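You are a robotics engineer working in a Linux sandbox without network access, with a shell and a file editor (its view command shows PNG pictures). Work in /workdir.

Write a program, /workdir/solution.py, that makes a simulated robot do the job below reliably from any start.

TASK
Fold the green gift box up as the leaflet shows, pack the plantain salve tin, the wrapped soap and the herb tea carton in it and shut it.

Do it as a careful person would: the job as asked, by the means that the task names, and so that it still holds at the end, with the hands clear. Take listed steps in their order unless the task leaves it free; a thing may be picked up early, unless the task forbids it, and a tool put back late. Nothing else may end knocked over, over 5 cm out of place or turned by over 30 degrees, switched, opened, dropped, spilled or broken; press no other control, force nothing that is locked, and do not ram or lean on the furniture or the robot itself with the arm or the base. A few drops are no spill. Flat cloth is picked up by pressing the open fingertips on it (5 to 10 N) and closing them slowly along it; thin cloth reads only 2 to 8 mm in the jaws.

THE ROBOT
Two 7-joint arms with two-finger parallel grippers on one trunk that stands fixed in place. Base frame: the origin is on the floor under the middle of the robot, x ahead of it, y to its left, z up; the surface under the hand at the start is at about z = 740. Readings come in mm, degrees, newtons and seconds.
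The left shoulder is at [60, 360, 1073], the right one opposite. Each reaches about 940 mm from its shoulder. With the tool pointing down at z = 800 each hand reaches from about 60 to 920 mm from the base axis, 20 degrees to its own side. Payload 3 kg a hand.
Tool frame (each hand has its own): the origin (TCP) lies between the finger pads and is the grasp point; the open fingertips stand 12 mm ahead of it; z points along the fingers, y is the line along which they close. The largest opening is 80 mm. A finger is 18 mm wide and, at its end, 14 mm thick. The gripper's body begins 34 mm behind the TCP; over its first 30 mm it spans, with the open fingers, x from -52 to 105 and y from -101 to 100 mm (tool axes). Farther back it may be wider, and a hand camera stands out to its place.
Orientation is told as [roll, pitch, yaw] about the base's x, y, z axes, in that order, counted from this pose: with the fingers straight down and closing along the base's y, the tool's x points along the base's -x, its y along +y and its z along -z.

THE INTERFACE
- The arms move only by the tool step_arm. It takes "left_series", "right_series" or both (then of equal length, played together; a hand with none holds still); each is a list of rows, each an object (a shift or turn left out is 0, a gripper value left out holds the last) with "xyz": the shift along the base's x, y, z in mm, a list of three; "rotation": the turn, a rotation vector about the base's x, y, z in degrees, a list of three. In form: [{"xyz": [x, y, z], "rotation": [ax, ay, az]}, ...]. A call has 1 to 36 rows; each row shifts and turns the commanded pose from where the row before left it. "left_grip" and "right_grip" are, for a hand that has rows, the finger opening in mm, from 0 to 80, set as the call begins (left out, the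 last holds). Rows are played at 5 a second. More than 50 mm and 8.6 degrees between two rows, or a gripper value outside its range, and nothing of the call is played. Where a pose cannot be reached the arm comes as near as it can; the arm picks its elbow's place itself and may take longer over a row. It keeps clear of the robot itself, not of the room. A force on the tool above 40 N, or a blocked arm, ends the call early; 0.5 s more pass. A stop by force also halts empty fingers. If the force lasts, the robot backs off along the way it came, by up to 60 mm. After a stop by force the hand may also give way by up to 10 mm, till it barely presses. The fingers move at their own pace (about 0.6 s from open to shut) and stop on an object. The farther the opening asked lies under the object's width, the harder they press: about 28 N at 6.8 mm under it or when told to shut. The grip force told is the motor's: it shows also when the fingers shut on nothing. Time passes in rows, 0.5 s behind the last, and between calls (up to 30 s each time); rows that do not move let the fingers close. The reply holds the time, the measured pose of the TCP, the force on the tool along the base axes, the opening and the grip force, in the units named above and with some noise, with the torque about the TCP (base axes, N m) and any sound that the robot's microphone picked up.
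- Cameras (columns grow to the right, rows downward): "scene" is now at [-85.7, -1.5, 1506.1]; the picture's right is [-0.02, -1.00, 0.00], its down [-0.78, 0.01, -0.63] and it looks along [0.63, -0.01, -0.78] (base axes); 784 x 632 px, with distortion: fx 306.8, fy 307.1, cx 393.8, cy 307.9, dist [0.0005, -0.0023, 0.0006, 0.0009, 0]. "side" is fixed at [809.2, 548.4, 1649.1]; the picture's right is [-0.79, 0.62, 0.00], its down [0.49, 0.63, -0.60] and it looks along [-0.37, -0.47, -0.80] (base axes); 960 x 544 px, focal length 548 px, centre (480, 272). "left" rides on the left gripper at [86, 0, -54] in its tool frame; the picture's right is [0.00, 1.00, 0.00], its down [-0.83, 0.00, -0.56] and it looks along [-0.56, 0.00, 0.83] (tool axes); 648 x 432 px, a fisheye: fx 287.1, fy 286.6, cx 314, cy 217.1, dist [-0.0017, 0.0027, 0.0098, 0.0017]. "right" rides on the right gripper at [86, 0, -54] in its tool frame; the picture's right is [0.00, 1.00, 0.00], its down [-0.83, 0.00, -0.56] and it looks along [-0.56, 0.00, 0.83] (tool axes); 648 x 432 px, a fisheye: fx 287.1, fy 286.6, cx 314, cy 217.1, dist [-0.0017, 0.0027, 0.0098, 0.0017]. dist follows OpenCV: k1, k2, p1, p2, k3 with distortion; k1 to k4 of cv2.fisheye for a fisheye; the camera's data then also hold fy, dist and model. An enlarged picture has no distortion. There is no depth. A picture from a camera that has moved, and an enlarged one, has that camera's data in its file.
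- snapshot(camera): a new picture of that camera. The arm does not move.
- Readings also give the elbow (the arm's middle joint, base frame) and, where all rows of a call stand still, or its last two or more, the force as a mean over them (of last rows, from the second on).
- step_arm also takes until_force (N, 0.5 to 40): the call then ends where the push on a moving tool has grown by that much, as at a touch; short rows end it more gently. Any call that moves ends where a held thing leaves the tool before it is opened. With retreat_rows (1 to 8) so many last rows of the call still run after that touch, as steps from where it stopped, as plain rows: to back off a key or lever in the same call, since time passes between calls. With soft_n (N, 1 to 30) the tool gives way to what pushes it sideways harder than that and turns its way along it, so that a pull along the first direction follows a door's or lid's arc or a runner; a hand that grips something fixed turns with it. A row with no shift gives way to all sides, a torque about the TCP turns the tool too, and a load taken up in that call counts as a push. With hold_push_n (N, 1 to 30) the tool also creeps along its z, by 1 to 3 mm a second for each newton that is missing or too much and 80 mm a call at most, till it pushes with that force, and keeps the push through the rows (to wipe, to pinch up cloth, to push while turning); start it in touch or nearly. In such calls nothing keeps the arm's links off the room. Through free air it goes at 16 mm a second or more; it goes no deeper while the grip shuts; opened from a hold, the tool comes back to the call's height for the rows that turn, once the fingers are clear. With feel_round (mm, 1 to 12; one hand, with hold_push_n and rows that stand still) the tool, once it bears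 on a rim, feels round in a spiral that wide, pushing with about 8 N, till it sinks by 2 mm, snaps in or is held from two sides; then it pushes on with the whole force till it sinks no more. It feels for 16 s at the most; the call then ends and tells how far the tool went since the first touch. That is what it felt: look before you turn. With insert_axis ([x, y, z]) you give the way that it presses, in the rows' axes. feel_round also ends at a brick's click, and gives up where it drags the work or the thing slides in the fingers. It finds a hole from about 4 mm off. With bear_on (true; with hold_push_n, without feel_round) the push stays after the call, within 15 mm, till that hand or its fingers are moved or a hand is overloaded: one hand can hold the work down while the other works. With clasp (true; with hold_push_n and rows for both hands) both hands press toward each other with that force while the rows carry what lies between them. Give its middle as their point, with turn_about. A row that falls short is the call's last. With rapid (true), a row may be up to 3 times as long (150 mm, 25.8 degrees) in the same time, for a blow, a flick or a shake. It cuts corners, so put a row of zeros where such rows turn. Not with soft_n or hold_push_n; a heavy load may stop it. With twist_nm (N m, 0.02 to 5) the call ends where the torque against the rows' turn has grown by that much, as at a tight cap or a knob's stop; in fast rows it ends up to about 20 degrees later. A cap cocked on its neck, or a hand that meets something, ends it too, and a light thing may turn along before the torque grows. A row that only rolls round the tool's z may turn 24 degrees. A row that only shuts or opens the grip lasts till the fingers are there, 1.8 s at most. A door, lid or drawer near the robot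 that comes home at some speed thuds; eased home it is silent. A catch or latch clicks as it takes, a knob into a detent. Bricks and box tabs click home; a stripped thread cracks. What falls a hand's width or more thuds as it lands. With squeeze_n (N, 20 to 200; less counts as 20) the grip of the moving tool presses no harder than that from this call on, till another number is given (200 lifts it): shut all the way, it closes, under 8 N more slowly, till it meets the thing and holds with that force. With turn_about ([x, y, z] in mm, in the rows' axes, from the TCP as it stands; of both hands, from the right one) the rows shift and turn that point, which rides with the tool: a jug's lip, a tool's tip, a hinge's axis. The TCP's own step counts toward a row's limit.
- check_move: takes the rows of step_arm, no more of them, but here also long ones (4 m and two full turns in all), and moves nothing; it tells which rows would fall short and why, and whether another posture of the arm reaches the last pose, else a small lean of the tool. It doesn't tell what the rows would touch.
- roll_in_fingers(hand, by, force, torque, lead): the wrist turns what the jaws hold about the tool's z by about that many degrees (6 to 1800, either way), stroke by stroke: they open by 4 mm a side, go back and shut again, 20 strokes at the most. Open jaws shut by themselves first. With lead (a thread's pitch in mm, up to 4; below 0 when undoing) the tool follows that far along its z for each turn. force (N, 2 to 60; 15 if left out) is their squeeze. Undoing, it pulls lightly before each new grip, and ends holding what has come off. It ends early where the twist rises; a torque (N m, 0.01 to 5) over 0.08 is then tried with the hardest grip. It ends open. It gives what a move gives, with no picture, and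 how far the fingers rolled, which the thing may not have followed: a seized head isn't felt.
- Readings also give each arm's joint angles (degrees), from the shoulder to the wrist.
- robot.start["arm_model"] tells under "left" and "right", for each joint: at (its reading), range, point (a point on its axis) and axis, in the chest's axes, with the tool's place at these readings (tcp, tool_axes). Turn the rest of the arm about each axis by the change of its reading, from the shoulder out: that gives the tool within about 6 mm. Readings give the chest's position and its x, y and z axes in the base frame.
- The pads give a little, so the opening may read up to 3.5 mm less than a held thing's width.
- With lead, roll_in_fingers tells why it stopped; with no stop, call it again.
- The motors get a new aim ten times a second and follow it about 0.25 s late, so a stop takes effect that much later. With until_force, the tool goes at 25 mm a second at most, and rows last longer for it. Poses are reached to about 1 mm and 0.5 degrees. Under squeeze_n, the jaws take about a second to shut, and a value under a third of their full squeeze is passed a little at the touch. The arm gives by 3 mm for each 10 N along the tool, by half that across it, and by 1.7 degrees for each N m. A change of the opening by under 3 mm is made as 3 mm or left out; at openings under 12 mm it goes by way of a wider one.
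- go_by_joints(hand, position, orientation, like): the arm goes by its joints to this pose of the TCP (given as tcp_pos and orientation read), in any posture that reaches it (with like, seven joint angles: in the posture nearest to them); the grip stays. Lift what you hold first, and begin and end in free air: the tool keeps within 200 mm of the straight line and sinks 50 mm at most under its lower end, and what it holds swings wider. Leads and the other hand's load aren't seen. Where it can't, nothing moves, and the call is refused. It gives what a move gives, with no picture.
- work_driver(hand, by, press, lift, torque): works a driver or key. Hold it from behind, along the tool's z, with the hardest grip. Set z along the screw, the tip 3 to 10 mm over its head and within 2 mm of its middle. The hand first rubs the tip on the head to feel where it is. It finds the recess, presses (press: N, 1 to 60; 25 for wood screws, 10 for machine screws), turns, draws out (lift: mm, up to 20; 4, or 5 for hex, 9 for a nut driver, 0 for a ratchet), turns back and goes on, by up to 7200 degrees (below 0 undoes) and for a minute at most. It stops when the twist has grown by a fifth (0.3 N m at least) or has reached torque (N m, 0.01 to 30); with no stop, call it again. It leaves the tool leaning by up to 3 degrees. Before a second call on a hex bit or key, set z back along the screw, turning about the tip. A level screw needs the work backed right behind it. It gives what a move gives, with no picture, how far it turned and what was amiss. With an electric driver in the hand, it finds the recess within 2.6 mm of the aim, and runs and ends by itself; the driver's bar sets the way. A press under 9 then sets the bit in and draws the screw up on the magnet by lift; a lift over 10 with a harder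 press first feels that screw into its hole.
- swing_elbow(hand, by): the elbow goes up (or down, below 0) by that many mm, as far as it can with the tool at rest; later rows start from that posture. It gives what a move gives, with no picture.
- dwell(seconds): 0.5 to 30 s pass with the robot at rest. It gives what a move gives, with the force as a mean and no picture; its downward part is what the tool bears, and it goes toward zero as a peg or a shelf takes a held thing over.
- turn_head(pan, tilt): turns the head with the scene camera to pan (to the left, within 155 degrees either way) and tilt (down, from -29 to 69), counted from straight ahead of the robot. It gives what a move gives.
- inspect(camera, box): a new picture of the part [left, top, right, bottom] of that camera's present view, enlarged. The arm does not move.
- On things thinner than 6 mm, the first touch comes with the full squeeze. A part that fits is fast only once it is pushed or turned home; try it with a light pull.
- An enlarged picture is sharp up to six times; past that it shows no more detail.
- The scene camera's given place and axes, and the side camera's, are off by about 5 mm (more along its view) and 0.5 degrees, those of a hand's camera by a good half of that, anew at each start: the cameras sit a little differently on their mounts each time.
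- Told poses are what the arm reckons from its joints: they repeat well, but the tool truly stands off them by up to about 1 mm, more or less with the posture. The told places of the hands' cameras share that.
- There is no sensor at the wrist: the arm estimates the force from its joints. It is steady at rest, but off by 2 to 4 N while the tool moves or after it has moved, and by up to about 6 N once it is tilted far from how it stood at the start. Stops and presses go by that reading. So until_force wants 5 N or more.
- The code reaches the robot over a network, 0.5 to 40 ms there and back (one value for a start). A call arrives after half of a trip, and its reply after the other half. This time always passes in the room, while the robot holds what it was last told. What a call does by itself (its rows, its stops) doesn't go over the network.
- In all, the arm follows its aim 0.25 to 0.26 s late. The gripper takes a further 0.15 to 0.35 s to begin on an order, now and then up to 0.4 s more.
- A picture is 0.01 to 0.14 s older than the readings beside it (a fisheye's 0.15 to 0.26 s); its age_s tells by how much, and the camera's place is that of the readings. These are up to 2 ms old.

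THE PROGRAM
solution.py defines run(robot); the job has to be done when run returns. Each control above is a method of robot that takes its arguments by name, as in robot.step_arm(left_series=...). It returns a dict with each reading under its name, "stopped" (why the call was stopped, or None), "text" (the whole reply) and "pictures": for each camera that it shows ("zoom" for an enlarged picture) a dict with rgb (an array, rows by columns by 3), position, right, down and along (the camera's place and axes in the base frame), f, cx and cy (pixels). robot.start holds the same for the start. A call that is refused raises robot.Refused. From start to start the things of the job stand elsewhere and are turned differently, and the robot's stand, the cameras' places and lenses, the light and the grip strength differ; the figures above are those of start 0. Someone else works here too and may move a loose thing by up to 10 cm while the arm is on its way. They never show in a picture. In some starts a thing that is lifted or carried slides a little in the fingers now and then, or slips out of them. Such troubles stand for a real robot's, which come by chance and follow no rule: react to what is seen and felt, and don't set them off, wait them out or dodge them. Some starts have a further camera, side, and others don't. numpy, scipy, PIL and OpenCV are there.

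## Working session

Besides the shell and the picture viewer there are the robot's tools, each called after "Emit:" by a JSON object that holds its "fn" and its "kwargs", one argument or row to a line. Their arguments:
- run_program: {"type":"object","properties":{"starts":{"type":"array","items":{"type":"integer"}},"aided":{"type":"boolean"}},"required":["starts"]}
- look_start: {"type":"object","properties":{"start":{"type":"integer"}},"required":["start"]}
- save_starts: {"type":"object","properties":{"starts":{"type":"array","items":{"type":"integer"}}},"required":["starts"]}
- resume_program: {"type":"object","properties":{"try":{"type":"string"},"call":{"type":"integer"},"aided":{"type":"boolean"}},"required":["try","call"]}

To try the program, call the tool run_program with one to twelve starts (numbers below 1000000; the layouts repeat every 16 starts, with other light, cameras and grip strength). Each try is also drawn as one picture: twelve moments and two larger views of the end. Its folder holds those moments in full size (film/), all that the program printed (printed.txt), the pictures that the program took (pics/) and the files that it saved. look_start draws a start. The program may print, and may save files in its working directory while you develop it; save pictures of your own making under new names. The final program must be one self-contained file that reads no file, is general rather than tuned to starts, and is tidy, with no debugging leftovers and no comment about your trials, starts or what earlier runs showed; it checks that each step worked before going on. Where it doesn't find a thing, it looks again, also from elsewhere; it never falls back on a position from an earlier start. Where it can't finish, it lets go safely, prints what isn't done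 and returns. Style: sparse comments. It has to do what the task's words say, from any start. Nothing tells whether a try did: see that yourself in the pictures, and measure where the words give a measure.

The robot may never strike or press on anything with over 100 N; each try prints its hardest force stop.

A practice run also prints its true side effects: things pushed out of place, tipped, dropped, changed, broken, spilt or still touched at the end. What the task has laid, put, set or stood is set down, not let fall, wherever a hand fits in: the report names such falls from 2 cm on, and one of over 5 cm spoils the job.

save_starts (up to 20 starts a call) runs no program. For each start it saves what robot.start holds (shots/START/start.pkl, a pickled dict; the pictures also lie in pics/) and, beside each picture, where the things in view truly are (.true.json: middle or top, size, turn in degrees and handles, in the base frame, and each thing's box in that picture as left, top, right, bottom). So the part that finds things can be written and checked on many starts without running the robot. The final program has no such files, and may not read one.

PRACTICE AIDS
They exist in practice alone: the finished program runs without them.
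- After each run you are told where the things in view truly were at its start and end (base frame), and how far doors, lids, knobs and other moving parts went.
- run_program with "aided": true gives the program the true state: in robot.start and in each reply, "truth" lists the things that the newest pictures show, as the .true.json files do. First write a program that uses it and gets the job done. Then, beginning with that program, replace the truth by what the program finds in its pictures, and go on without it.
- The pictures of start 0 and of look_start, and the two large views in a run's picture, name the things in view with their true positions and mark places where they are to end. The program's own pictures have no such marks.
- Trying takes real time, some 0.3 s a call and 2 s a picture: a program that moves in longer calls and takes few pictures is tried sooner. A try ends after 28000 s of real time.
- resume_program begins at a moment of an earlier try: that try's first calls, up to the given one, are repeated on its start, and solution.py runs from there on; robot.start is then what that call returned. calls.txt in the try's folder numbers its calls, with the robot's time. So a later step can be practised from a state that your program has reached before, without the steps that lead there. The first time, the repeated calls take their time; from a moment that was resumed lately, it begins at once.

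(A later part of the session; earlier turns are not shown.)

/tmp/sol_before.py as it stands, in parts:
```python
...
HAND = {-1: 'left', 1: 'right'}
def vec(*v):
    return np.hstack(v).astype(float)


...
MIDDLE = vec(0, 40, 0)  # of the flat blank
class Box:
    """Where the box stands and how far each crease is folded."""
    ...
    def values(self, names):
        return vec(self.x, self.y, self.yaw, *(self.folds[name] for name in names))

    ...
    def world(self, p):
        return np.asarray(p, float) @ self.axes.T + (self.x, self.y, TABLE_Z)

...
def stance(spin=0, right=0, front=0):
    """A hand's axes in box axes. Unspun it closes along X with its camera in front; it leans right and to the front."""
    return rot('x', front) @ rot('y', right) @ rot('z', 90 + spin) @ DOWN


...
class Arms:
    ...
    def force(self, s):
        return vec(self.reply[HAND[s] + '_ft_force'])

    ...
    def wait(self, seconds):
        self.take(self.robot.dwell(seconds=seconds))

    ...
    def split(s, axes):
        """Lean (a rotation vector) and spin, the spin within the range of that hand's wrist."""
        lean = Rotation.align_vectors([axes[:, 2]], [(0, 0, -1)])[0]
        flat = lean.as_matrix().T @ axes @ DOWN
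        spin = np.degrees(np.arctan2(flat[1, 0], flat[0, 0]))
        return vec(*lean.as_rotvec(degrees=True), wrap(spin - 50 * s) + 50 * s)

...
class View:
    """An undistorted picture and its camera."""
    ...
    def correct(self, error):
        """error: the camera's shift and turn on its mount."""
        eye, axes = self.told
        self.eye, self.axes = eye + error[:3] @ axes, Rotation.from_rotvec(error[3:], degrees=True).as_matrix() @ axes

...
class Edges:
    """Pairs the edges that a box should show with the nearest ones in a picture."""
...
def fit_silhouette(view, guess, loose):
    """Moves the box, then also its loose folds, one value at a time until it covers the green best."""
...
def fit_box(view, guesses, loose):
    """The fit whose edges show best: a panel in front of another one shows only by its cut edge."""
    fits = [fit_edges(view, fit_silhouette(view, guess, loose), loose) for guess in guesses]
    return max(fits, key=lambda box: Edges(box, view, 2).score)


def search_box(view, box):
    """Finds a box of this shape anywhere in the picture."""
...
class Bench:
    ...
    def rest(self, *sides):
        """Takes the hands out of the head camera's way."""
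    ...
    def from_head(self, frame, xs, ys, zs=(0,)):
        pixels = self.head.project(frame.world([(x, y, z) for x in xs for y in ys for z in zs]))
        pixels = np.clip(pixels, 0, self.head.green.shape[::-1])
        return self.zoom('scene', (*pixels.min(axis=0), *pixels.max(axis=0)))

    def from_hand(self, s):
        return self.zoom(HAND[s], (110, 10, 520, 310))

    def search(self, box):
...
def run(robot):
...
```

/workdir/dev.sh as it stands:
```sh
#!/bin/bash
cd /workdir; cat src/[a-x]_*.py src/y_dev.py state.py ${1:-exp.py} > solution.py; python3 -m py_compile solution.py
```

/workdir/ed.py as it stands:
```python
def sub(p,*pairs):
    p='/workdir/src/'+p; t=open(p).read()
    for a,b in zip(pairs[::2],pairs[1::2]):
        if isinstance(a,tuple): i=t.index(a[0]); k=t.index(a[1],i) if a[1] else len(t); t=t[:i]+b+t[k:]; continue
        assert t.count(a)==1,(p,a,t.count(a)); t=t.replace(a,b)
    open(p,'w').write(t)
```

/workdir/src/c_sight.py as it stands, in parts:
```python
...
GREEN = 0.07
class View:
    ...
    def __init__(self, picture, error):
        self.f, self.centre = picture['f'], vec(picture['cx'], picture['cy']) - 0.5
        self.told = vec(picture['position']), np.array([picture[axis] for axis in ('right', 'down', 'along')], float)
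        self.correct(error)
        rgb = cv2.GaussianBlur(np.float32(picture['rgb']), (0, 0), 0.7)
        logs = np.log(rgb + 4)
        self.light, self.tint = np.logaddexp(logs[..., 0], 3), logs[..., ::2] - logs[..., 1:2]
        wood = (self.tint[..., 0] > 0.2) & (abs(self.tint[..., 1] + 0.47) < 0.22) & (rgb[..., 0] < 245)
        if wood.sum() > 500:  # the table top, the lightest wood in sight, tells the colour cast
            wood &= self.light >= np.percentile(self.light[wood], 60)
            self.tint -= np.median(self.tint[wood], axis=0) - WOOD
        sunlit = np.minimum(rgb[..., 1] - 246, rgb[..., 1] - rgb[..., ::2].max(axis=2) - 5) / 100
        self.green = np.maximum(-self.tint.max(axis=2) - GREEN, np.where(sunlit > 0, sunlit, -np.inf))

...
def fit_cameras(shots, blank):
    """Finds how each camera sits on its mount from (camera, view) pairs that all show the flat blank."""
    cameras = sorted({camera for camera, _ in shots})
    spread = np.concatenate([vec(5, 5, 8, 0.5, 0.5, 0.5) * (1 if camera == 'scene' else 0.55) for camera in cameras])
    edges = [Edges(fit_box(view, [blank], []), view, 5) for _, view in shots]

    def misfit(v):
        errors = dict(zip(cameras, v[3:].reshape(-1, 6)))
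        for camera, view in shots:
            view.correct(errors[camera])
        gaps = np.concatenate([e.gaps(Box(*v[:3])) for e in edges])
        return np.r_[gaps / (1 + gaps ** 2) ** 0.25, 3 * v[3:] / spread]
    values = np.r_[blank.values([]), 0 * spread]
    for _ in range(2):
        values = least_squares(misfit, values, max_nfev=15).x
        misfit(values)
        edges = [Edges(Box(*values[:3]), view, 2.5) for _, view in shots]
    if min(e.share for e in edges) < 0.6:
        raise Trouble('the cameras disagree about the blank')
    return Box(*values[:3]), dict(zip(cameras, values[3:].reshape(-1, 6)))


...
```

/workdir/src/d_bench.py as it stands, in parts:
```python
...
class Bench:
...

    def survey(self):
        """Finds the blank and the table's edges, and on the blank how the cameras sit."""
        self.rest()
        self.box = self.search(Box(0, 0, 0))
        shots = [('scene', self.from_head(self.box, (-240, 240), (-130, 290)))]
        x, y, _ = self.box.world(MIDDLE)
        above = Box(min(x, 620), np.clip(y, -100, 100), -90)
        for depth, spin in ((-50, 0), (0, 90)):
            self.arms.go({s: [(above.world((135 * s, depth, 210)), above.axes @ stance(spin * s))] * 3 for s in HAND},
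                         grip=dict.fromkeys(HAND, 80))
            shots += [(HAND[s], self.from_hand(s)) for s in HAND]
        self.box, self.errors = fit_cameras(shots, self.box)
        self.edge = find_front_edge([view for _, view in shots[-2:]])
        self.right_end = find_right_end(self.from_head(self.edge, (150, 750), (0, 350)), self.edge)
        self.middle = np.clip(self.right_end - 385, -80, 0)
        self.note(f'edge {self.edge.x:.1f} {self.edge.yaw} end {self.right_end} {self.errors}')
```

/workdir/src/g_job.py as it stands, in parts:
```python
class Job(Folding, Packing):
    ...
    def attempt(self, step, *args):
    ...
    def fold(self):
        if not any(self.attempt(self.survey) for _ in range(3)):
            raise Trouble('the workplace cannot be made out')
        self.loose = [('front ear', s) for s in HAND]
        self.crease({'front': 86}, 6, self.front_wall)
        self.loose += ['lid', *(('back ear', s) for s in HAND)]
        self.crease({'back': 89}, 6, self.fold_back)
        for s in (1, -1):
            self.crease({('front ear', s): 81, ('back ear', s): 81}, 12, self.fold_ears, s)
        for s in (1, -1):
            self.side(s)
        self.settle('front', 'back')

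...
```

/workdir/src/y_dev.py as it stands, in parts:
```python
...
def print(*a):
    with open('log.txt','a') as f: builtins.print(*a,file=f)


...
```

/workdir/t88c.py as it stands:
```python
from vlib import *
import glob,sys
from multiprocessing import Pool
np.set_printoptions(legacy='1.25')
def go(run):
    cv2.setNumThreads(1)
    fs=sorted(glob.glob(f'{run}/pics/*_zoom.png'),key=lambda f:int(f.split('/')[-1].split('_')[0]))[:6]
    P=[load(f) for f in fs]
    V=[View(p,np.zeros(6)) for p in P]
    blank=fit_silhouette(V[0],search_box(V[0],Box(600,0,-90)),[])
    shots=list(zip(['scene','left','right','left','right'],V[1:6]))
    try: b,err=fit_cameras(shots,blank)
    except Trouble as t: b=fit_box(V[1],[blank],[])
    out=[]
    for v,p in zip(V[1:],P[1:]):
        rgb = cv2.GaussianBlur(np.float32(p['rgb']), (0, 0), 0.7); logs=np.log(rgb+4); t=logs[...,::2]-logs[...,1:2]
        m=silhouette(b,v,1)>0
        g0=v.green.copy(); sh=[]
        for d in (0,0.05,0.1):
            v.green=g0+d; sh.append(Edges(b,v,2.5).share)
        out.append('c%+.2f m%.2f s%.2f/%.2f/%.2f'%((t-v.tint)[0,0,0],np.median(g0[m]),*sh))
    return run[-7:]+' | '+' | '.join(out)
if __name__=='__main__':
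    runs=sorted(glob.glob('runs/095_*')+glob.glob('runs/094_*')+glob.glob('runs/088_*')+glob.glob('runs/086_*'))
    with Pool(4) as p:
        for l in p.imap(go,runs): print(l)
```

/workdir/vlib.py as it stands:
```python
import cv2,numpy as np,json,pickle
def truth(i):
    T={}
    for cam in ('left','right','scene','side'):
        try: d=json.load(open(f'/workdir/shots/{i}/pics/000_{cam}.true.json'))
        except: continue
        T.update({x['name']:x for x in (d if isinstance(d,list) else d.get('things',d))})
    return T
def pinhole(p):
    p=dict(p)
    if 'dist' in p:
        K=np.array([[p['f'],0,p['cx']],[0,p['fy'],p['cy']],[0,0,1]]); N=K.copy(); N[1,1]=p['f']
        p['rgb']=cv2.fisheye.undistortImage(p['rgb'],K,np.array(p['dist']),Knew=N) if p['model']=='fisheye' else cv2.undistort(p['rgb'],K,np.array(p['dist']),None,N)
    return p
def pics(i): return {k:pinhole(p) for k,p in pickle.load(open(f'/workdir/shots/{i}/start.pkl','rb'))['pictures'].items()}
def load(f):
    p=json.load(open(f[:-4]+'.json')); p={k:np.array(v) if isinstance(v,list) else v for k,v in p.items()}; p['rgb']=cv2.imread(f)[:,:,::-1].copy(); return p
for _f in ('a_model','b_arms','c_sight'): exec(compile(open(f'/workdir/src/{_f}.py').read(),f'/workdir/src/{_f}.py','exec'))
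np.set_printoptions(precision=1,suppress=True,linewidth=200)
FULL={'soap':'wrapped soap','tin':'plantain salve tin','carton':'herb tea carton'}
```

```bash
cd /workdir && python3 - <<'E'
from ed import sub
sub('c_sight.py',
"""        sunlit = np.minimum(rgb[..., 1] - 246""",
"""        card = (self.tint.max(axis=2) < -GREEN) & (rgb[..., 1] < 235)
        if card.mean() > 0.1:  # wood in the sun is too pale for that, and the card sets it right
            self.tint[..., 0] -= np.clip(np.median(self.tint[card, 0]) + 0.25, 0, 0.1)
        red = self.tint[..., 0]
        blue = self.tint[..., 1] + 0.7 * np.minimum(red + 0.3, 0)  # in daylight the card turns bluish
        sunlit = np.minimum(rgb[..., 1] - 246""",
"np.maximum(-self.tint.max(axis=2) - GREEN, np.where","np.maximum(-np.maximum(red, blue) - GREEN, np.where",
"if min(e.share for e in edges) < 0.6:","if min(e.share for e in edges) < 0.5:")
sub('d_bench.py',
"def survey(self):","def survey(self, aside, height):",
"""            self.arms.go({s: [(above.world((135 * s, depth, 210)), above.axes @ stance(spin * s))] * 3 for s in HAND},
                         grip=dict.fromkeys(HAND, 80))
""",
"""            poses = {s: (above.world((aside * s, depth, height)), above.axes @ stance(spin * s)) for s in HAND}
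            self.arms.go({s: [poses[s]] * 3 for s in HAND}, grip=dict.fromkeys(HAND, 80))
""")
sub('g_job.py',"if not any(self.attempt(self.survey) for _ in range(3)):","if not any(self.attempt(self.survey, *lookout) for lookout in ((135, 210), (130, 260), (170, 230))):")
E
OMP_NUM_THREADS=1 timeout 560 python3 t88c.py | awk '{print}' | grep -E "start(88|86|84|85|81|51|69) "
cat > exp.py <<'E'

def main(j,A):
    for lookout in ((135, 210), (130, 260), (170, 230)):
        j.errors = dict.fromkeys(('scene', 'left', 'right'), np.zeros(6))
        ok=j.attempt(j.survey,*lookout)
        print(lookout,ok,np.round(j.box.values([]),1),ok and (round(j.edge.x,1),j.edge.yaw,j.right_end))
E
./dev.sh exp.py; cat src/y_dev.py | head -70
```

```text
start51 | c+0.05 m0.18 s1.00/1.00/1.00 | c+0.06 m0.18 s0.94/0.95/0.95 | c+0.10 m0.21 s0.87/0.86/0.85 | c+0.06 m0.18 s0.86/0.89/0.91 | c+0.11 m0.21 s0.88/0.88/0.86
start69 | c+0.05 m0.23 s0.92/0.91/0.90 | c+0.06 m0.20 s0.89/0.89/0.89 | c+0.01 m0.18 s0.92/0.98/0.96 | c+0.06 m0.20 s0.96/0.97/0.97 | c+0.02 m0.20 s0.96/0.96/0.96
start51 | c+0.05 m0.18 s1.00/1.00/1.00 | c+0.06 m0.18 s0.94/0.94/0.94 | c+0.11 m0.21 s0.85/0.85/0.83 | c+0.06 m0.18 s0.86/0.89/0.91 | c+0.10 m0.20 s0.88/0.87/0.86
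start81 | c+0.04 m0.27 s0.90/0.90/0.89 | c+0.03 m0.21 s0.86/0.87/0.87 | c-0.06 m0.18 s0.94/0.95/0.95 | c+0.08 m0.26 s0.94/0.95/0.95 | c+0.03 m0.27 s0.92/0.93/0.91
start84 | c-0.05 m0.18 s1.00/1.00/1.00 | c+0.04 m0.25 s0.95/0.96/0.93 | c-0.08 m0.18 s0.93/0.92/0.91 | c-0.04 m0.19 s0.84/0.88/0.90 | c-0.08 m0.18 s0.88/0.88/0.87
start85 | c-0.03 m0.20 s0.92/0.91/0.90 | c-0.00 m0.20 s0.91/0.92/0.90 | c-0.07 m0.18 s0.95/0.97/0.98 | c+0.01 m0.22 s0.97/0.98/0.95 | c-0.06 m0.18 s0.95/0.95/0.96
start86 | c+0.06 m0.18 s0.94/0.91/0.89 | c+0.04 m0.18 s1.00/0.99/0.98 | c+0.04 m0.19 s0.90/0.89/0.89 | c+0.03 m0.18 s0.94/0.95/0.94 | c+0.03 m0.18 s0.98/0.97/0.97
start88 | c+0.06 m0.22 s0.93/0.91/0.89 | c-0.01 m0.18 s0.85/0.87/0.86 | c+0.09 m0.23 s0.94/0.94/0.93 | c-0.02 m0.18 s0.57/0.60/0.62 | c+0.09 m0.23 s0.99/0.98/0.97

import builtins
def print(*a):
    with open('log.txt','a') as f: builtins.print(*a,file=f)


np.set_printoptions(precision=1, suppress=True, linewidth=200)
NAMES = {'front wall': 'front', 'back wall': 'back', 'lid': 'lid', 'tuck flap': 'tuck'}
for _s, _h in HAND.items():
    NAMES.update({f'{_h} front ear': ('front ear', _s), f'{_h} back ear': ('back ear', _s), f'{_h} lid wing': ('wing', _s),
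                  f'{_h} outer wall': ('outer', _s), f'{_h} wall top': ('top', _s), f'{_h} inner wall': ('inner', _s)})


def short(n):
    return n if isinstance(n, str) else {'front ear': 'fe', 'back ear': 'be'}.get(n[0], n[0]) + 'LR'[n[1] > 0]


FULL={'soap':'wrapped soap','tin':'plantain salve tin','carton':'herb tea carton'}
import pickle
class Dev(Job):
    def __init__(self, robot):
        Job.__init__(self, robot)
        self.cams = {}; self.last = {}; self.cam = 'scene'; self.n = 0; self.peeking = False
        import traceback
        class Spy:
            def __getattr__(_, k): return getattr(robot, k)
            def step_arm(_, **k):
                r = robot.step_arm(**k)
                extra = [l[:90] for l in r['text'].split('\n') if l and not l.startswith(('left_', 'right_', 'left joints', 'right joints', 'time_s', 'chest', 'head', 'stops so'))]
                if extra: print(f"[{r['time_s']:.1f}] !", [f'{f.name}:{f.lineno}' for f in traceback.extract_stack() if f.name not in ('step_arm', 'move', 'go', 'traced', 'play')][-2:], *extra)
                return r
        self.arms.robot = Spy()

    def zoom(self, camera, box):
        r = self.robot.inspect(camera=camera, box=[int(v) for v in box])
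        v = View(r['pictures']['zoom'], self.errors[camera]); v.truth = {x['name']: x for x in r.get('truth') or []}; v.n = self.n; v.camera = camera; self.n += 1
        return v

    def found(self, view, name, score, spot, yaw, say=False):
        t = view.truth.get(FULL[name])
        if name == 'tin' and not say and score < .4 and view.camera == 'scene' and view.f < 900: return
        if say or view.camera != 'scene' or score < (.7 if name == 'tin' else .55) or t and np.linalg.norm(spot[:2] - t['centre'][:2]) > 5:
            print(f'  #{view.n} {view.camera} {name} {score:.2f} {spot[:2]}', *((spot[:2] - t['centre'][:2], round(wrap(yaw + 90 - t['yaw'], 180)) * (name != 'tin'), t['tilt']) if t else ()))

    def seen(self, view, box, loose, guesses):
        true = {NAMES[n[15:]]: x['now'] for n, x in view.truth.items() if 'now' in x}
        g = view.truth.get('green gift box'); t = self.arms.reply['time_s']
        print(f'[{t:.1f}] #{view.n} Box({box.x:.1f},{box.y:.1f},{box.yaw:.1f}) sh{Edges(box, view, 2.5).share:.2f}', vec(box.x - g['centre'][0], box.y - g['centre'][1], wrap(box.yaw - g['yaw'])) if g else '',
              *(f'{short(n)}={box.folds[n]:.0f}' + (f'/{true[n]:.0f}' if n in true else '') for n in PANELS if n in loose or abs(true.get(n, box.folds[n]) - box.folds[n]) > 4))
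        if g:
            B = Box(*g['centre'][:2], g['yaw'])
            inside = [f"{n}{B.local(x['centre']).round().astype(int)}{wrap(x['yaw'] - 90 - B.yaw, 180) * (n != 'tin'):.0f}/{x['tilt']}" for n in FULL if (x := view.truth.get(FULL[n])) and np.linalg.norm(B.local(x['centre'])) < 150]
            if inside and len(loose) < 2: print('   # in', *inside)
        pickle.dump(dict(prior=(self.box.x, self.box.y, self.box.yaw, self.box.folds), box=(box.x, box.y, box.yaw, box.folds), loose=loose, guesses=guesses, errors=self.errors, truth=view.truth, n=view.n,
                         edge=self.edge and (self.edge.x, self.edge.y, self.edge.yaw), right_end=self.right_end, middle=self.middle, t=t), open(f'look{view.n:03}.pkl', 'wb'))

    def trace(self):
        import traceback
        move = self.arms.move
        def traced(*a, **k):
            r = move(*a, **k)
            f = [f for f in traceback.extract_stack() if f.name not in ('traced', 'move', 'go', 'set_grip', 'bear', 'lift_off')][-1]
            self.peeking = True
            self.note(f'{f.name}:{f.lineno} ' + ' '.join(f'{HAND[s][0]}{self.box.local(self.arms.pose(s)[0]).round().astype(int)}F{(self.arms.force(s) @ self.box.axes).round().astype(int)}'.replace('  ', ' ').replace('  ', ' ') for s in HAND), None, (0, 0, 50), 240)
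            self.peeking = False
            return r
        self.arms.move = traced

    def restore(self):
        d = STATES[min(STATES, key=lambda t: abs(t - self.robot.start['time_s']))]
```

```bash
cd /workdir && cat > t88h.py <<'E'
from vlib import *
import glob,sys
from multiprocessing import Pool
np.set_printoptions(legacy='1.25')
def fit(shots,blank,free):
    cameras = sorted({camera for camera, _ in shots})
    spread = np.concatenate([vec(5, 5, 8, 0.5, 0.5, 0.5) * (1 if camera == 'scene' else 0.55) for camera in cameras])
    for _,v in shots: v.correct(np.zeros(6))
    edges = [Edges(fit_box(view, [blank], []), view, 8) for _, view in shots]
    def misfit(v):
        errors = dict(zip(cameras, v[3:].reshape(-1, 6)))
        for camera, view in shots:
            view.correct(errors[camera])
        gs=[e.gaps(Box(*v[:3])) for e in edges]
        gaps = np.concatenate([g-free*e.size*np.mean(np.clip(g/e.size,-5,5)) for g,e in zip(gs,edges)])
        return np.r_[gaps / (1 + gaps ** 2) ** 0.25, 3 * v[3:] / spread]
    values = np.r_[blank.values([]), 0 * spread]
    for r in (6,5):
        values = least_squares(misfit, values, max_nfev=15).x
        misfit(values)
        edges = [Edges(Box(*values[:3]), view, r) for _, view in shots]
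    b=Box(*values[:3])
    return f"{values[:3]} sh {np.array([100*e.share for e in edges]).astype(int)} bleed {np.array([np.median(e.gaps(b)/e.size) for e in edges])} sd {np.array([(e.gaps(b)-e.size*np.median(e.gaps(b)/e.size)).std() for e in edges])} z {values[5::6]}"
def go(run):
    fs=sorted(glob.glob(f'{run}/pics/*_zoom.png'),key=lambda f:int(f.split('/')[-1].split('_')[0]))[:6]
    V=[View(load(f),np.zeros(6)) for f in fs]
    blank=fit_silhouette(V[0],search_box(V[0],Box(600,0,-90)),[])
    shots=list(zip(['scene','left','right','left','right'],V[1:6]))
    return run[-2:]+' '+fit(shots,blank,0)+'\n   '+fit(shots,blank,1)
if __name__=='__main__':
    with Pool(2) as p:
        for l in p.imap(go,sorted(glob.glob('runs/095_*'))): print(l)
E
OMP_NUM_THREADS=1 python3 t88h.py
```

```text
85 [498.4  37.4 253.2] sh [92 94 99 99 96] bleed [ 0.1 -0.  -0.   0.1  0.1] sd [0.5 0.8 0.8 0.7 0.7] z [ 6.9  3.9 -0.8]
   [498.4  37.3 253.2] sh [92 94 99 99 96] bleed [0.4 0.1 0.3 0.3 0.4] sd [0.5 0.8 0.8 0.7 0.7] z [7.6 4.6 1.4]
86 [ 555.  -117.6  293.1] sh [ 93 100  91  95  99] bleed [ 0.  -0.1  0.   0.1  0. ] sd [0.5 0.6 0.7 0.6 0.7] z [-0.1  2.  -0.2]
   [ 554.9 -117.7  293.1] sh [ 93 100  91  94  99] bleed [0.1 0.1 0.3 0.4 0.2] sd [0.5 0.6 0.7 0.6 0.7] z [0.3 2.4 0.8]
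87 [683.7 -72.2 134.9] sh [92 91 87 92 89] bleed [-0.   0.1  0.1  0.1  0. ] sd [0.5 0.7 0.5 0.7 0.6] z [ 1.3  4.8 -2.7]
   [683.7 -72.1 134.9] sh [92 91 87 92 89] bleed [0.  0.5 0.2 0.5 0. ] sd [0.5 0.7 0.5 0.6 0.7] z [ 2.4  5.  -2.5]
88 [576.9 -23.  260.4] sh [92 88 95 94 98] bleed [-0.  -0.2 -0.2  0.4  0. ] sd [0.5 1.2 0.9 1.  0.7] z [-4.3  3.3 -3.6]
   [577.1 -22.4 260.4] sh [92 87 95 94 99] bleed [ 0.1  0.1 -0.7  1.  -0.3] sd [0.5 1.  1.1 0.8 0.8] z [-2.9  2.7 -2.6]
89 [598.3 169.5 222.9] sh [99 91 97 96 90] bleed [ 0.   0.1  0.  -0.  -0. ] sd [0.5 0.7 0.6 0.8 0.6] z [-4.7  9.9  0. ]
   [598.2 169.6 222.9] sh [99 90 97 96 90] bleed [ 0.2  0.6  0.1  0.3 -0.1] sd [0.5 0.6 0.6 0.7 0.6] z [-3.7  9.9  0.9]
90 [616.3  93.3 172.8] sh [100  96  89  90  89] bleed [ 0.   0.2  0.3 -0.   0. ] sd [0.5 0.6 0.7 0.8 0.6] z [ 0.6 -1.1 -1.9]
   [616.3  93.3 172.8] sh [100  97  89  90  89] bleed [0.3 0.6 0.7 0.3 0.3] sd [0.5 0.6 0.6 0.7 0.6] z [ 1.5 -0.4 -0.9]
91 [ 457.5 -166.7   45.6] sh [90 87 99 91 95] bleed [ 0.   0.1  0.1  0.  -0.1] sd [0.5 0.7 0.8 0.8 1. ] z [-1.3  0.9  2.5]
   [ 457.5 -166.6   45.6] sh [90 87 99 91 95] bleed [-0.   0.3 -0.   0.2 -0.3] sd [0.5 0.6 0.8 0.8 1. ] z [-0.8  0.7  2.4]
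92 [706.   -8.3  62.6] sh [88 87 86 91 90] bleed [ 0.  -0.1  0.1  0.3 -0.1] sd [0.5 0.7 0.5 0.7 0.5] z [ 1.8 -3.4 -4.3]
   [706.1  -8.1  62.6] sh [88 87 86 91 90] bleed [ 0.  -0.1  0.   0.6 -0.3] sd [0.5 0.6 0.5 0.7 0.6] z [ 2.4 -3.8 -4.3]
93 [504.9 -91.8 308. ] sh [95 99 90 90 93] bleed [ 0.  -0.2  0.1  0.   0. ] sd [0.6 0.9 0.7 0.9 0.7] z [-0.5  1.2  3.1]
   [504.9 -91.9 308. ] sh [95 99 91 90 93] bleed [ 0.1 -0.2  0.3  0.1  0.2] sd [0.6 0.9 0.7 0.9 0.7] z [-0.5  1.7  3.6]
94 [547.2 -97.1 250.7] sh [94 89 99 96 96] bleed [-0.1  0.1  0.   0.2  0.2] sd [0.5 0.6 0.7 0.7 0.7] z [-3.8 -1.6  9.9]
   [547.1 -97.  250.7] sh [ 93  89 100  96  96] bleed [-0.1  0.6  0.4  0.7  0.7] sd [0.5 0.5 0.7 0.7 0.6] z [-2.5 -0.6  9.2]
95 [611.5 -10.2 271.1] sh [92 88 87 99 97] bleed [-0.1 -0.  -0.   0.4  0.2] sd [0.4 0.8 0.8 0.9 0.8] z [-1.9 -0.  12.7]
   [611.3 -10.1 271.1] sh [91 88 87 98 97] bleed [-0.3  0.5  0.3  0.9  0.6] sd [0.4 0.6 0.8 0.8 0.7] z [-0.4  0.9 11.2]
96 [545.9 -32.4 216. ] sh [ 96  94 100  92  90] bleed [ 0.  -0.1  0.1  0.1 -0. ] sd [0.6 0.7 0.6 0.8 0.7] z [ 5.6  0.5 -4.9]
   [545.8 -32.4 216. ] sh [ 96  93 100  92  90] bleed [0.2 0.2 0.4 0.4 0.1] sd [0.5 0.6 0.6 0.8 0.6] z [ 6.5  0.9 -3.5]
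```

```bash
cd /workdir && cat > t88i.py <<'E'
from vlib import *
import glob,sys
np.set_printoptions(legacy='1.25',precision=2)
def go(run,B):
    fs=sorted(glob.glob(f'{run}/pics/*_zoom.png'),key=lambda f:int(f.split('/')[-1].split('_')[0]))[1:6]
    for f in fs:
        p=load(f); v=View(p,np.zeros(6)); e=Edges(fit_box(v,[B],[]),v,10); x=np.zeros(7)
        def mis(x):
            v.correct(x[:6]); g=e.gaps(B)-x[6]*e.size
            return np.r_[g/(1+g**2)**.25,0.3*x[:6]/vec(3,3,4,.3,.3,.3)]
        for r in (10,8,6):
            x=least_squares(mis,x).x; mis(x); e=Edges(B,v,r)
        print(f[-12:],x,'%.2f sd %.2f'%(e.share,(e.gaps(B)-x[6]*e.size).std()),p['f'],p['cx'],p['cy'])
go('runs/095_start88',Box(576.4,-23.3,260.55))
go('runs/095_start95',Box(611.2,-10.1,271.1))
E
python3 t88i.py; cat runs/095_start88/pics/000_left.json; echo; cat runs/095_start88/pics/013_zoom.json
```

```text
007_zoom.png [ 1.51 -7.24 -4.68 -0.27  0.09 -0.18  0.11] 0.93 sd 0.47 1523.3 388.0 369.2
009_zoom.png [-0.33 -0.27 -1.46  0.19  0.22 -0.12  0.87] 0.89 sd 0.64 294.0 321.4 427.7
010_zoom.png [ 0.27 -1.61  4.89 -0.22 -0.03  0.07  0.42] 0.97 sd 0.80 294.0 321.4 427.7
013_zoom.png [ 0.39 -2.23 -1.7   0.99  0.13 -0.17  0.88] 0.96 sd 0.73 294.0 321.4 427.7
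014_zoom.png [ 1.33 -2.01  3.86 -0.07  0.27  0.16  0.14] 0.99 sd 0.68 294.0 321.4 427.7
007_zoom.png [ -4.46 -10.11  12.05   0.22   0.04   0.1    0.1 ] 0.92 sd 0.46 1550.2 376.5 432.6
009_zoom.png [ 0.85 -1.1   0.29  0.12  0.14 -0.17  0.89] 0.88 sd 0.63 294.0 321.4 427.7
010_zoom.png [-1.09  0.49  1.52  0.1  -0.41  0.03  0.53] 0.87 sd 0.71 294.0 321.4 427.7
013_zoom.png [ 1.24 -3.41 -0.57  0.54  0.13 -0.21  0.66] 1.00 sd 0.79 294.0 321.4 427.7
014_zoom.png [-0.89 -1.02  1.22  0.38 -0.31  0.01  0.59] 0.98 sd 0.74 294.0 321.4 427.7
{"position": [442.2, 203.0, 1083.9], "right": [-0.0003, 1.0, 0.0052], "down": [0.8251, -0.0027, 0.5651], "along": [0.5651, 0.0045, -0.8251], "f": 287.1, "cx": 314.0, "cy": 217.1, "fy": 286.6, "dist": [-0.0017, 0.0027, 0.0098, 0.0017], "model": "fisheye", "age_s": 0.196}
{"position": [601.5, 195.5, 1016.6], "right": [1.0, 0.0008, -0.0029], "down": [0.0023, -0.8294, 0.5586], "along": [-0.002, -0.5586, -0.8294], "f": 294.0, "cx": 321.4, "cy": 427.7, "age_s": 0.197}
```

```bash
cd /workdir && cat > exp.py <<'E'

def main(j,A):
    j.rest()
    j.box = j.search(Box(0, 0, 0))
    v0=j.from_head(j.box, (-240, 240), (-130, 290))
    g=v0.truth['green gift box']; B=Box(*g['centre'][:2],g['yaw'])
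    x, y, _ = j.box.world(MIDDLE)
    above = Box(min(x, 620), np.clip(y, -100, 100), -90)
    for depth, spin in ((-50, 0), (0, 90)):
        poses = {s: (above.world((135 * s, depth, 210)), above.axes @ stance(spin * s)) for s in HAND}
        A.go({s: [poses[s]] * 3 for s in HAND}, grip=dict.fromkeys(HAND, 80))
        for w in (0,0.5,1,3):
            if w: A.wait(w)
            for s in HAND:
                v=j.from_hand(s); e=Edges(fit_box(v,[B],[]),v,10); x=np.zeros(7)
                def mis(x):
                    v.correct(x[:6]); g=e.gaps(B)-x[6]*e.size
                    return np.r_[g/(1+g**2)**.25,0.3*x[:6]/vec(3,3,4,.3,.3,.3)]
                for r in (10,8,6):
                    x=least_squares(mis,x).x; mis(x); e=Edges(B,v,r)
                print(spin,s,w,np.round(x,2).tolist(),A.reply[HAND[s]+'_tcp_pos'],A.reply[HAND[s]+'_orientation'],A.force(s),A.reply[HAND[s]+'_joint angles'])
E
./dev.sh exp.py
```

```text
(no output)
```

Emit:
{"fn": "run_program", "kwargs": {
  "starts": [88],
  "aided": true
}}

```text
start 88: the program ran to its end; ended at 27 s after 31 calls; force stops 0; side effects: none; picture: runs/096_start88/film.png
truly, at the start (base frame, mm): green gift box middle [576.0, -23.0, 741.0], turned -99.0 degrees; plantain salve tin middle [526.0, 216.0, 749.0], turned -160.0 degrees; green gift box inside top [580.0, -24.0, 743.0], turned -99.0 degrees; wrapped soap middle [716.0, 296.0, 749.0], turned -158.0 degrees; herb tea carton middle [737.0, -326.0, 749.0], turned 3.0 degrees; green gift box right inner wall middle [546.0, -206.0, 741.0], turned to 0.0 degrees (shut 90.0, open 0.0); green gift box right wall top middle [551.0, -175.0, 741.0], turned to 0.0 degrees (shut 90.0, open 0.0); green gift box right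 outer wall middle [556.0, -143.0, 741.0], turned to -0.0 degrees (shut 90.0, open 0.0); green gift box right front ear middle [479.0, -121.0, 741.0], turned to -0.0 degrees (shut 90.0, open 0.0); green gift box right back ear middle [636.0, -147.0, 741.0], turned to 0.0 degrees (shut 90.0, open 0.0); green gift box left inner wall middle [606.0, 160.0, 741.0], turned to 0.0 degrees (shut 90.0, open 0.0); green gift box left front ear middle [516.0, 101.0, 741.0], turned to -0.0 degrees (shut 90.0, open 0.0); green gift box left wall top middle [601.0, 129.0, 741.0], turned to 0.0 degrees (shut 90.0, open 0.0); green gift box left outer wall middle [596.0, 97.0, 741.0], turned to -0.0 degrees (shut 90.0, open 0.0); green gift box right lid wing middle [718.0, -151.0, 741.0], turned to 0.0 degrees (shut 90.0, open 0.0); green gift box front wall middle [497.0, -10.0, 741.0], turned to -0.0 degrees (shut 90.0, open 0.0)
truly, at the end (base frame, mm): green gift box middle [576.0, -23.0, 741.0], turned -99.0 degrees; plantain salve tin middle [526.0, 216.0, 749.0], turned -160.0 degrees; green gift box inside top [580.0, -24.0, 743.0], turned -99.0 degrees; wrapped soap middle [716.0, 296.0, 749.0], turned -158.0 degrees; herb tea carton middle [737.0, -326.0, 749.0], turned 3.0 degrees; green gift box left outer wall middle [596.0, 97.0, 741.0], turned to -0.0 degrees (shut 90.0, open 0.0); green gift box left wall top middle [601.0, 129.0, 741.0], turned to 0.0 degrees (shut 90.0, open 0.0); green gift box right back ear middle [636.0, -147.0, 741.0], turned to 0.0 degrees (shut 90.0, open 0.0); green gift box left inner wall middle [606.0, 160.0, 741.0], turned to 0.0 degrees (shut 90.0, open 0.0); green gift box right outer wall middle [556.0, -143.0, 741.0], turned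 to -0.0 degrees (shut 90.0, open 0.0); green gift box right wall top middle [551.0, -175.0, 741.0], turned to 0.0 degrees (shut 90.0, open 0.0); green gift box right inner wall middle [546.0, -206.0, 741.0], turned to 0.0 degrees (shut 90.0, open 0.0); green gift box left back ear middle [673.0, 75.0, 741.0], turned to 0.0 degrees (shut 90.0, open 0.0); green gift box left front ear middle [516.0, 101.0, 741.0], turned to -0.0 degrees (shut 90.0, open 0.0); green gift box right lid wing middle [718.0, -151.0, 741.0], turned to 0.0 degrees (shut 90.0, open 0.0); green gift box right front ear middle [479.0, -121.0, 741.0], turned to -0.0 degrees (shut 90.0, open 0.0)
truly, parts that move: green gift box right inner wall turns from 90 (shut) to 0 (open) degrees: 0 at the start, 0 to 0 on the way, 0 at the end; green gift box right wall top turns from 90 (shut) to 0 (open) degrees: 0 at the start, 0 to 0 on the way, 0 at the end; green gift box right outer wall turns from 90 (shut) to 0 (open) degrees: -0 at the start, -0 to -0 on the way, -0 at the end; green gift box right front ear turns from 90 (shut) to 0 (open) degrees: -0 at the start, -0 to -0 on the way, -0 at the end; green gift box right back ear turns from 90 (shut) to 0 (open) degrees: 0 at the start, 0 to 0 on the way, 0 at the end; green gift box left inner wall turns from 90 (shut) to 0 (open) degrees: 0 at the start, 0 to 0 on the way, 0 at the end; green gift box left front ear turns from 90 (shut) to 0 (open) degrees: -0 at the start, -0 to -0 on the way, -0 at the end; green gift box left wall top turns from 90 (shut) to 0 (open) degrees: 0 at the start, 0 to 0 on the way, 0 at the end
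```

```bash
cd /workdir && cat runs/096_start88/log.txt | cut -c1-220; cat runs/096_start88/printed.txt | head
```

```text
0 -1 0 [-0.97, -1.48, -2.17, 0.21, -0.03, 0.25, 0.87] [552.8, 110.2, 961.6] [0.0, -0.3, -0.2] [-1.8  2.2 -1.1] [11.0, 8.9, 16.1, 125.0, -3.6, 46.3, 29.3]
0 1 0 [-0.28, -0.84, 5.29, -0.22, -0.29, 0.42, 0.43] [552.2, -159.3, 961.6] [-0.1, 0.1, 0.0] [1.4 0.  0.2] [9.8, 5.7, 12.5, 129.1, -1.8, 45.5, 23.4]
0 -1 0.5 [-0.82, -1.38, -2.2, 0.21, -0.02, 0.27, 0.88] [552.8, 110.4, 961.7] [0.0, -0.3, -0.1] [-1.7  2.2 -1.2] [11.0, 8.9, 16.1, 125.0, -3.6, 46.3, 29.3]
0 1 0.5 [-0.36, -0.75, 5.12, -0.21, -0.29, 0.4, 0.39] [552.2, -159.5, 961.7] [-0.1, 0.0, 0.0] [1.3 0.  0.2] [9.7, 5.6, 12.5, 129.1, -1.8, 45.5, 23.4]
0 -1 1 [-0.77, -1.4, -2.28, 0.22, -0.01, 0.27, 0.86] [552.8, 110.4, 961.7] [0.0, -0.3, -0.1] [-1.7  2.1 -1.1] [11.0, 8.9, 16.1, 125.0, -3.6, 46.3, 29.3]
0 1 1 [-0.38, -0.74, 5.12, -0.22, -0.29, 0.4, 0.41] [552.2, -159.5, 961.7] [-0.1, 0.0, 0.0] [1.3 0.  0.3] [9.7, 5.6, 12.5, 129.1, -1.8, 45.5, 23.4]
0 -1 3 [-0.71, -1.35, -2.24, 0.2, -0.0, 0.28, 0.87] [552.8, 110.4, 961.7] [0.0, -0.3, -0.1] [-1.6  2.2 -1. ] [11.0, 8.9, 16.1, 125.0, -3.6, 46.3, 29.3]
0 1 3 [-0.39, -0.73, 5.15, -0.22, -0.29, 0.4, 0.42] [552.2, -159.5, 961.7] [-0.1, 0.0, 0.0] [1.4 0.  0.2] [9.7, 5.6, 12.5, 129.1, -1.8, 45.5, 23.4]
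90 -1 0 [-2.06, -2.65, -2.13, 0.97, -0.12, 0.17, 0.88] [603.1, 110.7, 961.5] [-0.1, 0.2, -90.0] [-2.3  0.9  0.3] [2.3, 16.9, 23.6, 114.7, -8.9, 50.2, -59.3]
90 1 0 [-0.06, -1.61, 4.26, -0.07, 0.0, 0.51, 0.16] [603.4, -159.1, 962.0] [-0.1, 0.2, 89.9] [ 0.6 -0.7  1.6] [2.7, 13.3, 18.2, 119.0, -5.8, 48.4, -65.7]
90 -1 0.5 [-2.17, -2.58, -2.1, 0.98, -0.16, 0.21, 0.86] [603.1, 110.7, 961.6] [-0.1, 0.2, -90.0] [-2.2  0.7  0.3] [2.3, 16.9, 23.6, 114.7, -8.9, 50.2, -59.3]
90 1 0.5 [-0.06, -1.55, 4.21, -0.06, 0.02, 0.51, 0.17] [603.3, -159.1, 962.0] [-0.1, 0.2, 89.9] [ 0.6 -0.7  1.7] [2.7, 13.3, 18.2, 119.0, -5.8, 48.4, -65.6]
90 -1 1 [-2.29, -2.6, -2.08, 0.98, -0.18, 0.19, 0.87] [603.1, 110.7, 961.6] [-0.1, 0.2, -90.0] [-2.2  0.8  0.3] [2.3, 16.9, 23.6, 114.7, -8.9, 50.2, -59.3]
90 1 1 [-0.06, -1.68, 4.15, -0.06, 0.02, 0.51, 0.16] [603.3, -159.1, 962.0] [-0.1, 0.2, 89.9] [ 0.6 -0.6  1.7] [2.7, 13.3, 18.2, 119.0, -5.8, 48.4, -65.6]
90 -1 3 [-2.22, -2.6, -2.09, 0.98, -0.17, 0.21, 0.88] [603.1, 110.7, 961.6] [-0.1, 0.2, -90.0] [-2.3  0.8  0.4] [2.3, 16.9, 23.6, 114.7, -8.9, 50.2, -59.3]
90 1 3 [-0.05, -1.7, 4.15, -0.06, 0.02, 0.51, 0.16] [603.3, -159.1, 962.0] [-0.1, 0.2, 89.9] [ 0.6 -0.6  1.6] [2.7, 13.3, 18.2, 119.0, -5.8, 48.4, -65.6]
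```

```bash
cd /workdir && python3 - <<'E'
from ed import sub
sub('c_sight.py',
"if min(e.share for e in edges) < 0.5:","if min(e.share for e in edges) < 0.6:",
"edges = [Edges(fit_box(view, [blank], []), view, 5) for _, view in shots]","edges = [Edges(fit_box(view, [blank], []), view, 8) for _, view in shots]",
"edges = [Edges(Box(*values[:3]), view, 2.5) for _, view in shots]","edges = [Edges(Box(*values[:3]), view, 5) for _, view in shots]")
E
cat > t88j.py <<'E'
from vlib import *
import glob,sys,re
from multiprocessing import Pool
np.set_printoptions(legacy='1.25')
old={}; exec(open('keep/final_095.py').read(),old)
def one(ns,P):
    V=[ns['View'](p,np.zeros(6)) for p in P]; B=ns['Box']
    blank=ns['fit_silhouette'](V[0],ns['search_box'](V[0],B(600,0,-90)),[])
    shots=list(zip(['scene','left','right','left','right'],V[1:6]))
    b,err=ns['fit_cameras'](shots,blank)
    return b,err,min(ns['Edges'](b,v,5).share for v in V[1:])
def go(run):
    fs=sorted(glob.glob(f'{run}/pics/*_zoom.png'),key=lambda f:int(f.split('/')[-1].split('_')[0]))
    P=[load(f) for f in fs[:6]]
    res=[]
    for ns in (old,globals()):
        b,err,sh=one(ns,P); d=[];fo=[];shs=[]
        for lk in sorted(glob.glob(f'{run}/look*.pkl'))[::2]:
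            L=pickle.load(open(lk,'rb')); g=L['truth'].get('green gift box'); p=load(fs[L['n']])
            if not g or p['position'][2]<1300: continue
            v=ns['View'](p,err['scene']); q=ns['fit_edges'](v,ns['Box'](*L['box']),L['loose'],(5,3))
            d.append((q.x-g['centre'][0],q.y-g['centre'][1])); shs.append(ns['Edges'](q,v,2.5).share)
        res.append((np.mean(d,axis=0),abs(np.array(d)).max(),sh,min(shs)))
    return run,res
if __name__=='__main__':
    A=[]
    with Pool(2) as p:
        for r,res in p.imap(go,sorted(glob.glob('runs/094_*')+glob.glob('runs/088_*'))):
            print(r[5:],*('| %s max %.1f survey %.2f looks %.2f'%x for x in res)); A.append([x[0] for x in res])
    print(np.round(np.mean(A,axis=0),2).tolist(),np.round(np.std(A,axis=0),2).tolist())
E
OMP_NUM_THREADS=1 timeout 575 python3 t88j.py
```

```text
088_start63 | [ 0.6 -0.9] max 1.6 survey 0.88 looks 0.91 | [ 0.6 -0.8] max 1.6 survey 0.88 looks 0.91
088_start64 | [ 0.5 -0.2] max 1.3 survey 0.86 looks 0.92 | [ 0.6 -0.2] max 1.4 survey 0.86 looks 0.92
088_start65 | [-0.1  0. ] max 0.7 survey 0.89 looks 0.92 | [-0.1 -0. ] max 0.7 survey 0.89 looks 0.92
088_start66 | [ 1.1 -0.7] max 2.0 survey 0.90 looks 0.87 | [ 1.1 -0.8] max 2.0 survey 0.90 looks 0.87
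088_start67 | [-0.1  0.2] max 1.0 survey 0.88 looks 0.86 | [-0.1  0.3] max 1.0 survey 0.88 looks 0.86
088_start68 | [ 0.3 -0.3] max 1.2 survey 0.89 looks 0.95 | [ 0.3 -0.3] max 1.2 survey 0.89 looks 0.95
088_start69 | [ 0.9 -0.4] max 1.8 survey 0.90 looks 0.87 | [ 0.9 -0.4] max 1.9 survey 0.90 looks 0.87
088_start70 | [-0.7  0.3] max 1.6 survey 0.90 looks 0.92 | [-0.7  0.3] max 1.6 survey 0.90 looks 0.92
088_start71 | [ 0.4 -1. ] max 1.1 survey 0.87 looks 0.93 | [ 0.3 -1. ] max 1.0 survey 0.87 looks 0.93
088_start72 | [0.4 0.3] max 1.1 survey 0.89 looks 0.88 | [0.3 0.2] max 1.1 survey 0.89 looks 0.89
088_start73 | [1.8 5.5] max 64.4 survey 0.91 looks 0.10 | [1.9 5.5] max 65.0 survey 0.91 looks 0.10
088_start74 | [ 0.8 -0.2] max 1.3 survey 0.89 looks 0.93 | [ 0.8 -0.2] max 1.3 survey 0.89 looks 0.93
094_start51 | [ 0.2 -0.2] max 0.9 survey 0.88 looks 0.88 | [ 0.2 -0.3] max 0.9 survey 0.88 looks 0.88
094_start71 | [1.1 0.1] max 2.1 survey 0.88 looks 0.93 | [1.1 0.2] max 2.1 survey 0.87 looks 0.93
094_start75 | [ 0.2 -0.6] max 1.4 survey 0.89 looks 0.88 | [ 0.2 -0.6] max 1.3 survey 0.89 looks 0.89
094_start76 | [4.3 2.2] max 54.6 survey 0.86 looks 0.12 | [4.2 2.2] max 54.5 survey 0.86 looks 0.13
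094_start77 | [ 0.3 -4.7] max 59.8 survey 0.90 looks 0.11 | [ 0.3 -4.7] max 59.8 survey 0.90 looks 0.11
094_start78 | [ 0.6 -0.4] max 1.4 survey 0.91 looks 0.92 | [ 0.6 -0.4] max 1.4 survey 0.91 looks 0.92
094_start79 | [0.6 0.6] max 1.3 survey 0.89 looks 0.92 | [0.6 0.6] max 1.3 survey 0.89 looks 0.92
094_start80 | [1.7 4.4] max 55.8 survey 0.88 looks 0.07 | [1.8 4.4] max 55.7 survey 0.89 looks 0.07
094_start81 | [ 0.9 -0.4] max 1.6 survey 0.89 looks 0.90 | [ 0.8 -0.5] max 1.5 survey 0.89 looks 0.90
094_start82 | [0.4 0.1] max 1.5 survey 0.90 looks 0.91 | [0.4 0.2] max 1.5 survey 0.90 looks 0.91
094_start83 | [ 1.7 -0.6] max 2.3 survey 0.85 looks 0.88 | [ 1.7 -0.6] max 2.3 survey 0.85 looks 0.88
094_start84 | [-1.  -0.1] max 2.1 survey 0.89 looks 0.91 | [-1.  -0.1] max 2.1 survey 0.89 looks 0.92
[[0.72, 0.13], [0.7, 0.13]] [[1.0, 1.83], [1.0, 1.84]]
```

```bash
cd /workdir && cat > exp.py <<'E'

def main(j,A):
    for lookout in ((135, 210), (130, 260), (170, 230)):
        j.errors = dict.fromkeys(('scene', 'left', 'right'), np.zeros(6))
        ok=j.attempt(j.survey,*lookout)
        print(lookout,ok,np.round(j.box.values([]),1),ok and (round(j.edge.x,1),j.edge.yaw,j.right_end))
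E
./dev.sh exp.py; for i in 85 90 91 96 87; do echo == $i; grep -n -i "stop\|limit" runs/095_start$i/calls.txt | cut -c1-150 | grep -v "touch" | head -20; done; grep -n "shut_lid\|wingR" runs/094_start82/log.txt | tail -12 | cut -c1-220
```

```text
== 85
== 90
== 91
== 96
== 87
98:[931.3] #112 Box(440.8,50.9,-89.0) sh0.94 [ 0.8  0.9 -0. ] lid=2/2 tuck=49/54 topL=90/94 innerL=90/85 wingR=92/95
101:[977.0] #115 Box(440.5,51.0,-88.2) sh0.87 [0.5 1.  0.8] lid=5/-1 tuck=74/54 wingL=98/95 topL=90/94 innerL=90/85 wingR=92/95 topR=90/95
102:[996.1] ! ['attempt:1320', 'shut_lid:1091'] stopped in row 7 (right hand): the force on the tool passed its limit at 45 N (the reading
103:[1000.3] ! ['attempt:1320', 'shut_lid:1091'] stopped in row 8 (right hand): the force on the tool passed its limit at 46 N (the reading
104:[1004.6] ! ['attempt:1320', 'shut_lid:1091'] stopped in row 8 (right hand): the force on the tool passed its limit at 46 N (the reading
105:[1009.0] ! ['attempt:1320', 'shut_lid:1091'] stopped in row 8 (right hand): the force on the tool passed its limit at 46 N (the reading
106:shut_lid: a move was cut short: stopped in row 8 (right hand): the force on the tool passed its limit at 46 N (the readings are from after the stop); the commanded pose is now the measured one
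107:[1022.3] #116 Box(441.3,51.4,-88.5) sh0.90 [0.3 1.4 0.5] lid=2/0 tuck=99/54 wingL=96/95 topL=90/94 innerL=90/85 wingR=92/95
108:[1033.0] #117 Box(441.3,51.4,-88.5) sh0.83 [0.3 1.4 0.5] lid=2/0 tuck=55/54 wingL=90/95 topL=90/94 innerL=90/85 wingR=90/95
110:[1056.8] ! ['attempt:1320', 'shut_lid:1093'] stopped in row 4 (right hand): the held thing left the tool; the commanded pose is now the
112:[1080.9] #120 Box(441.0,51.1,-88.7) sh0.99 [-0.   0.1  0.3] lid=93/91 tuck=90 wingL=90/95 topL=90/95 innerL=90/85 wingR=90
113:[1091.5] #121 Box(441.0,51.1,-88.7) sh0.93 [-0.   0.1  0.3] lid=90/91 tuck=90/88 wingL=90/95 topL=90/95 innerL=90/85 wingR=90/95
```

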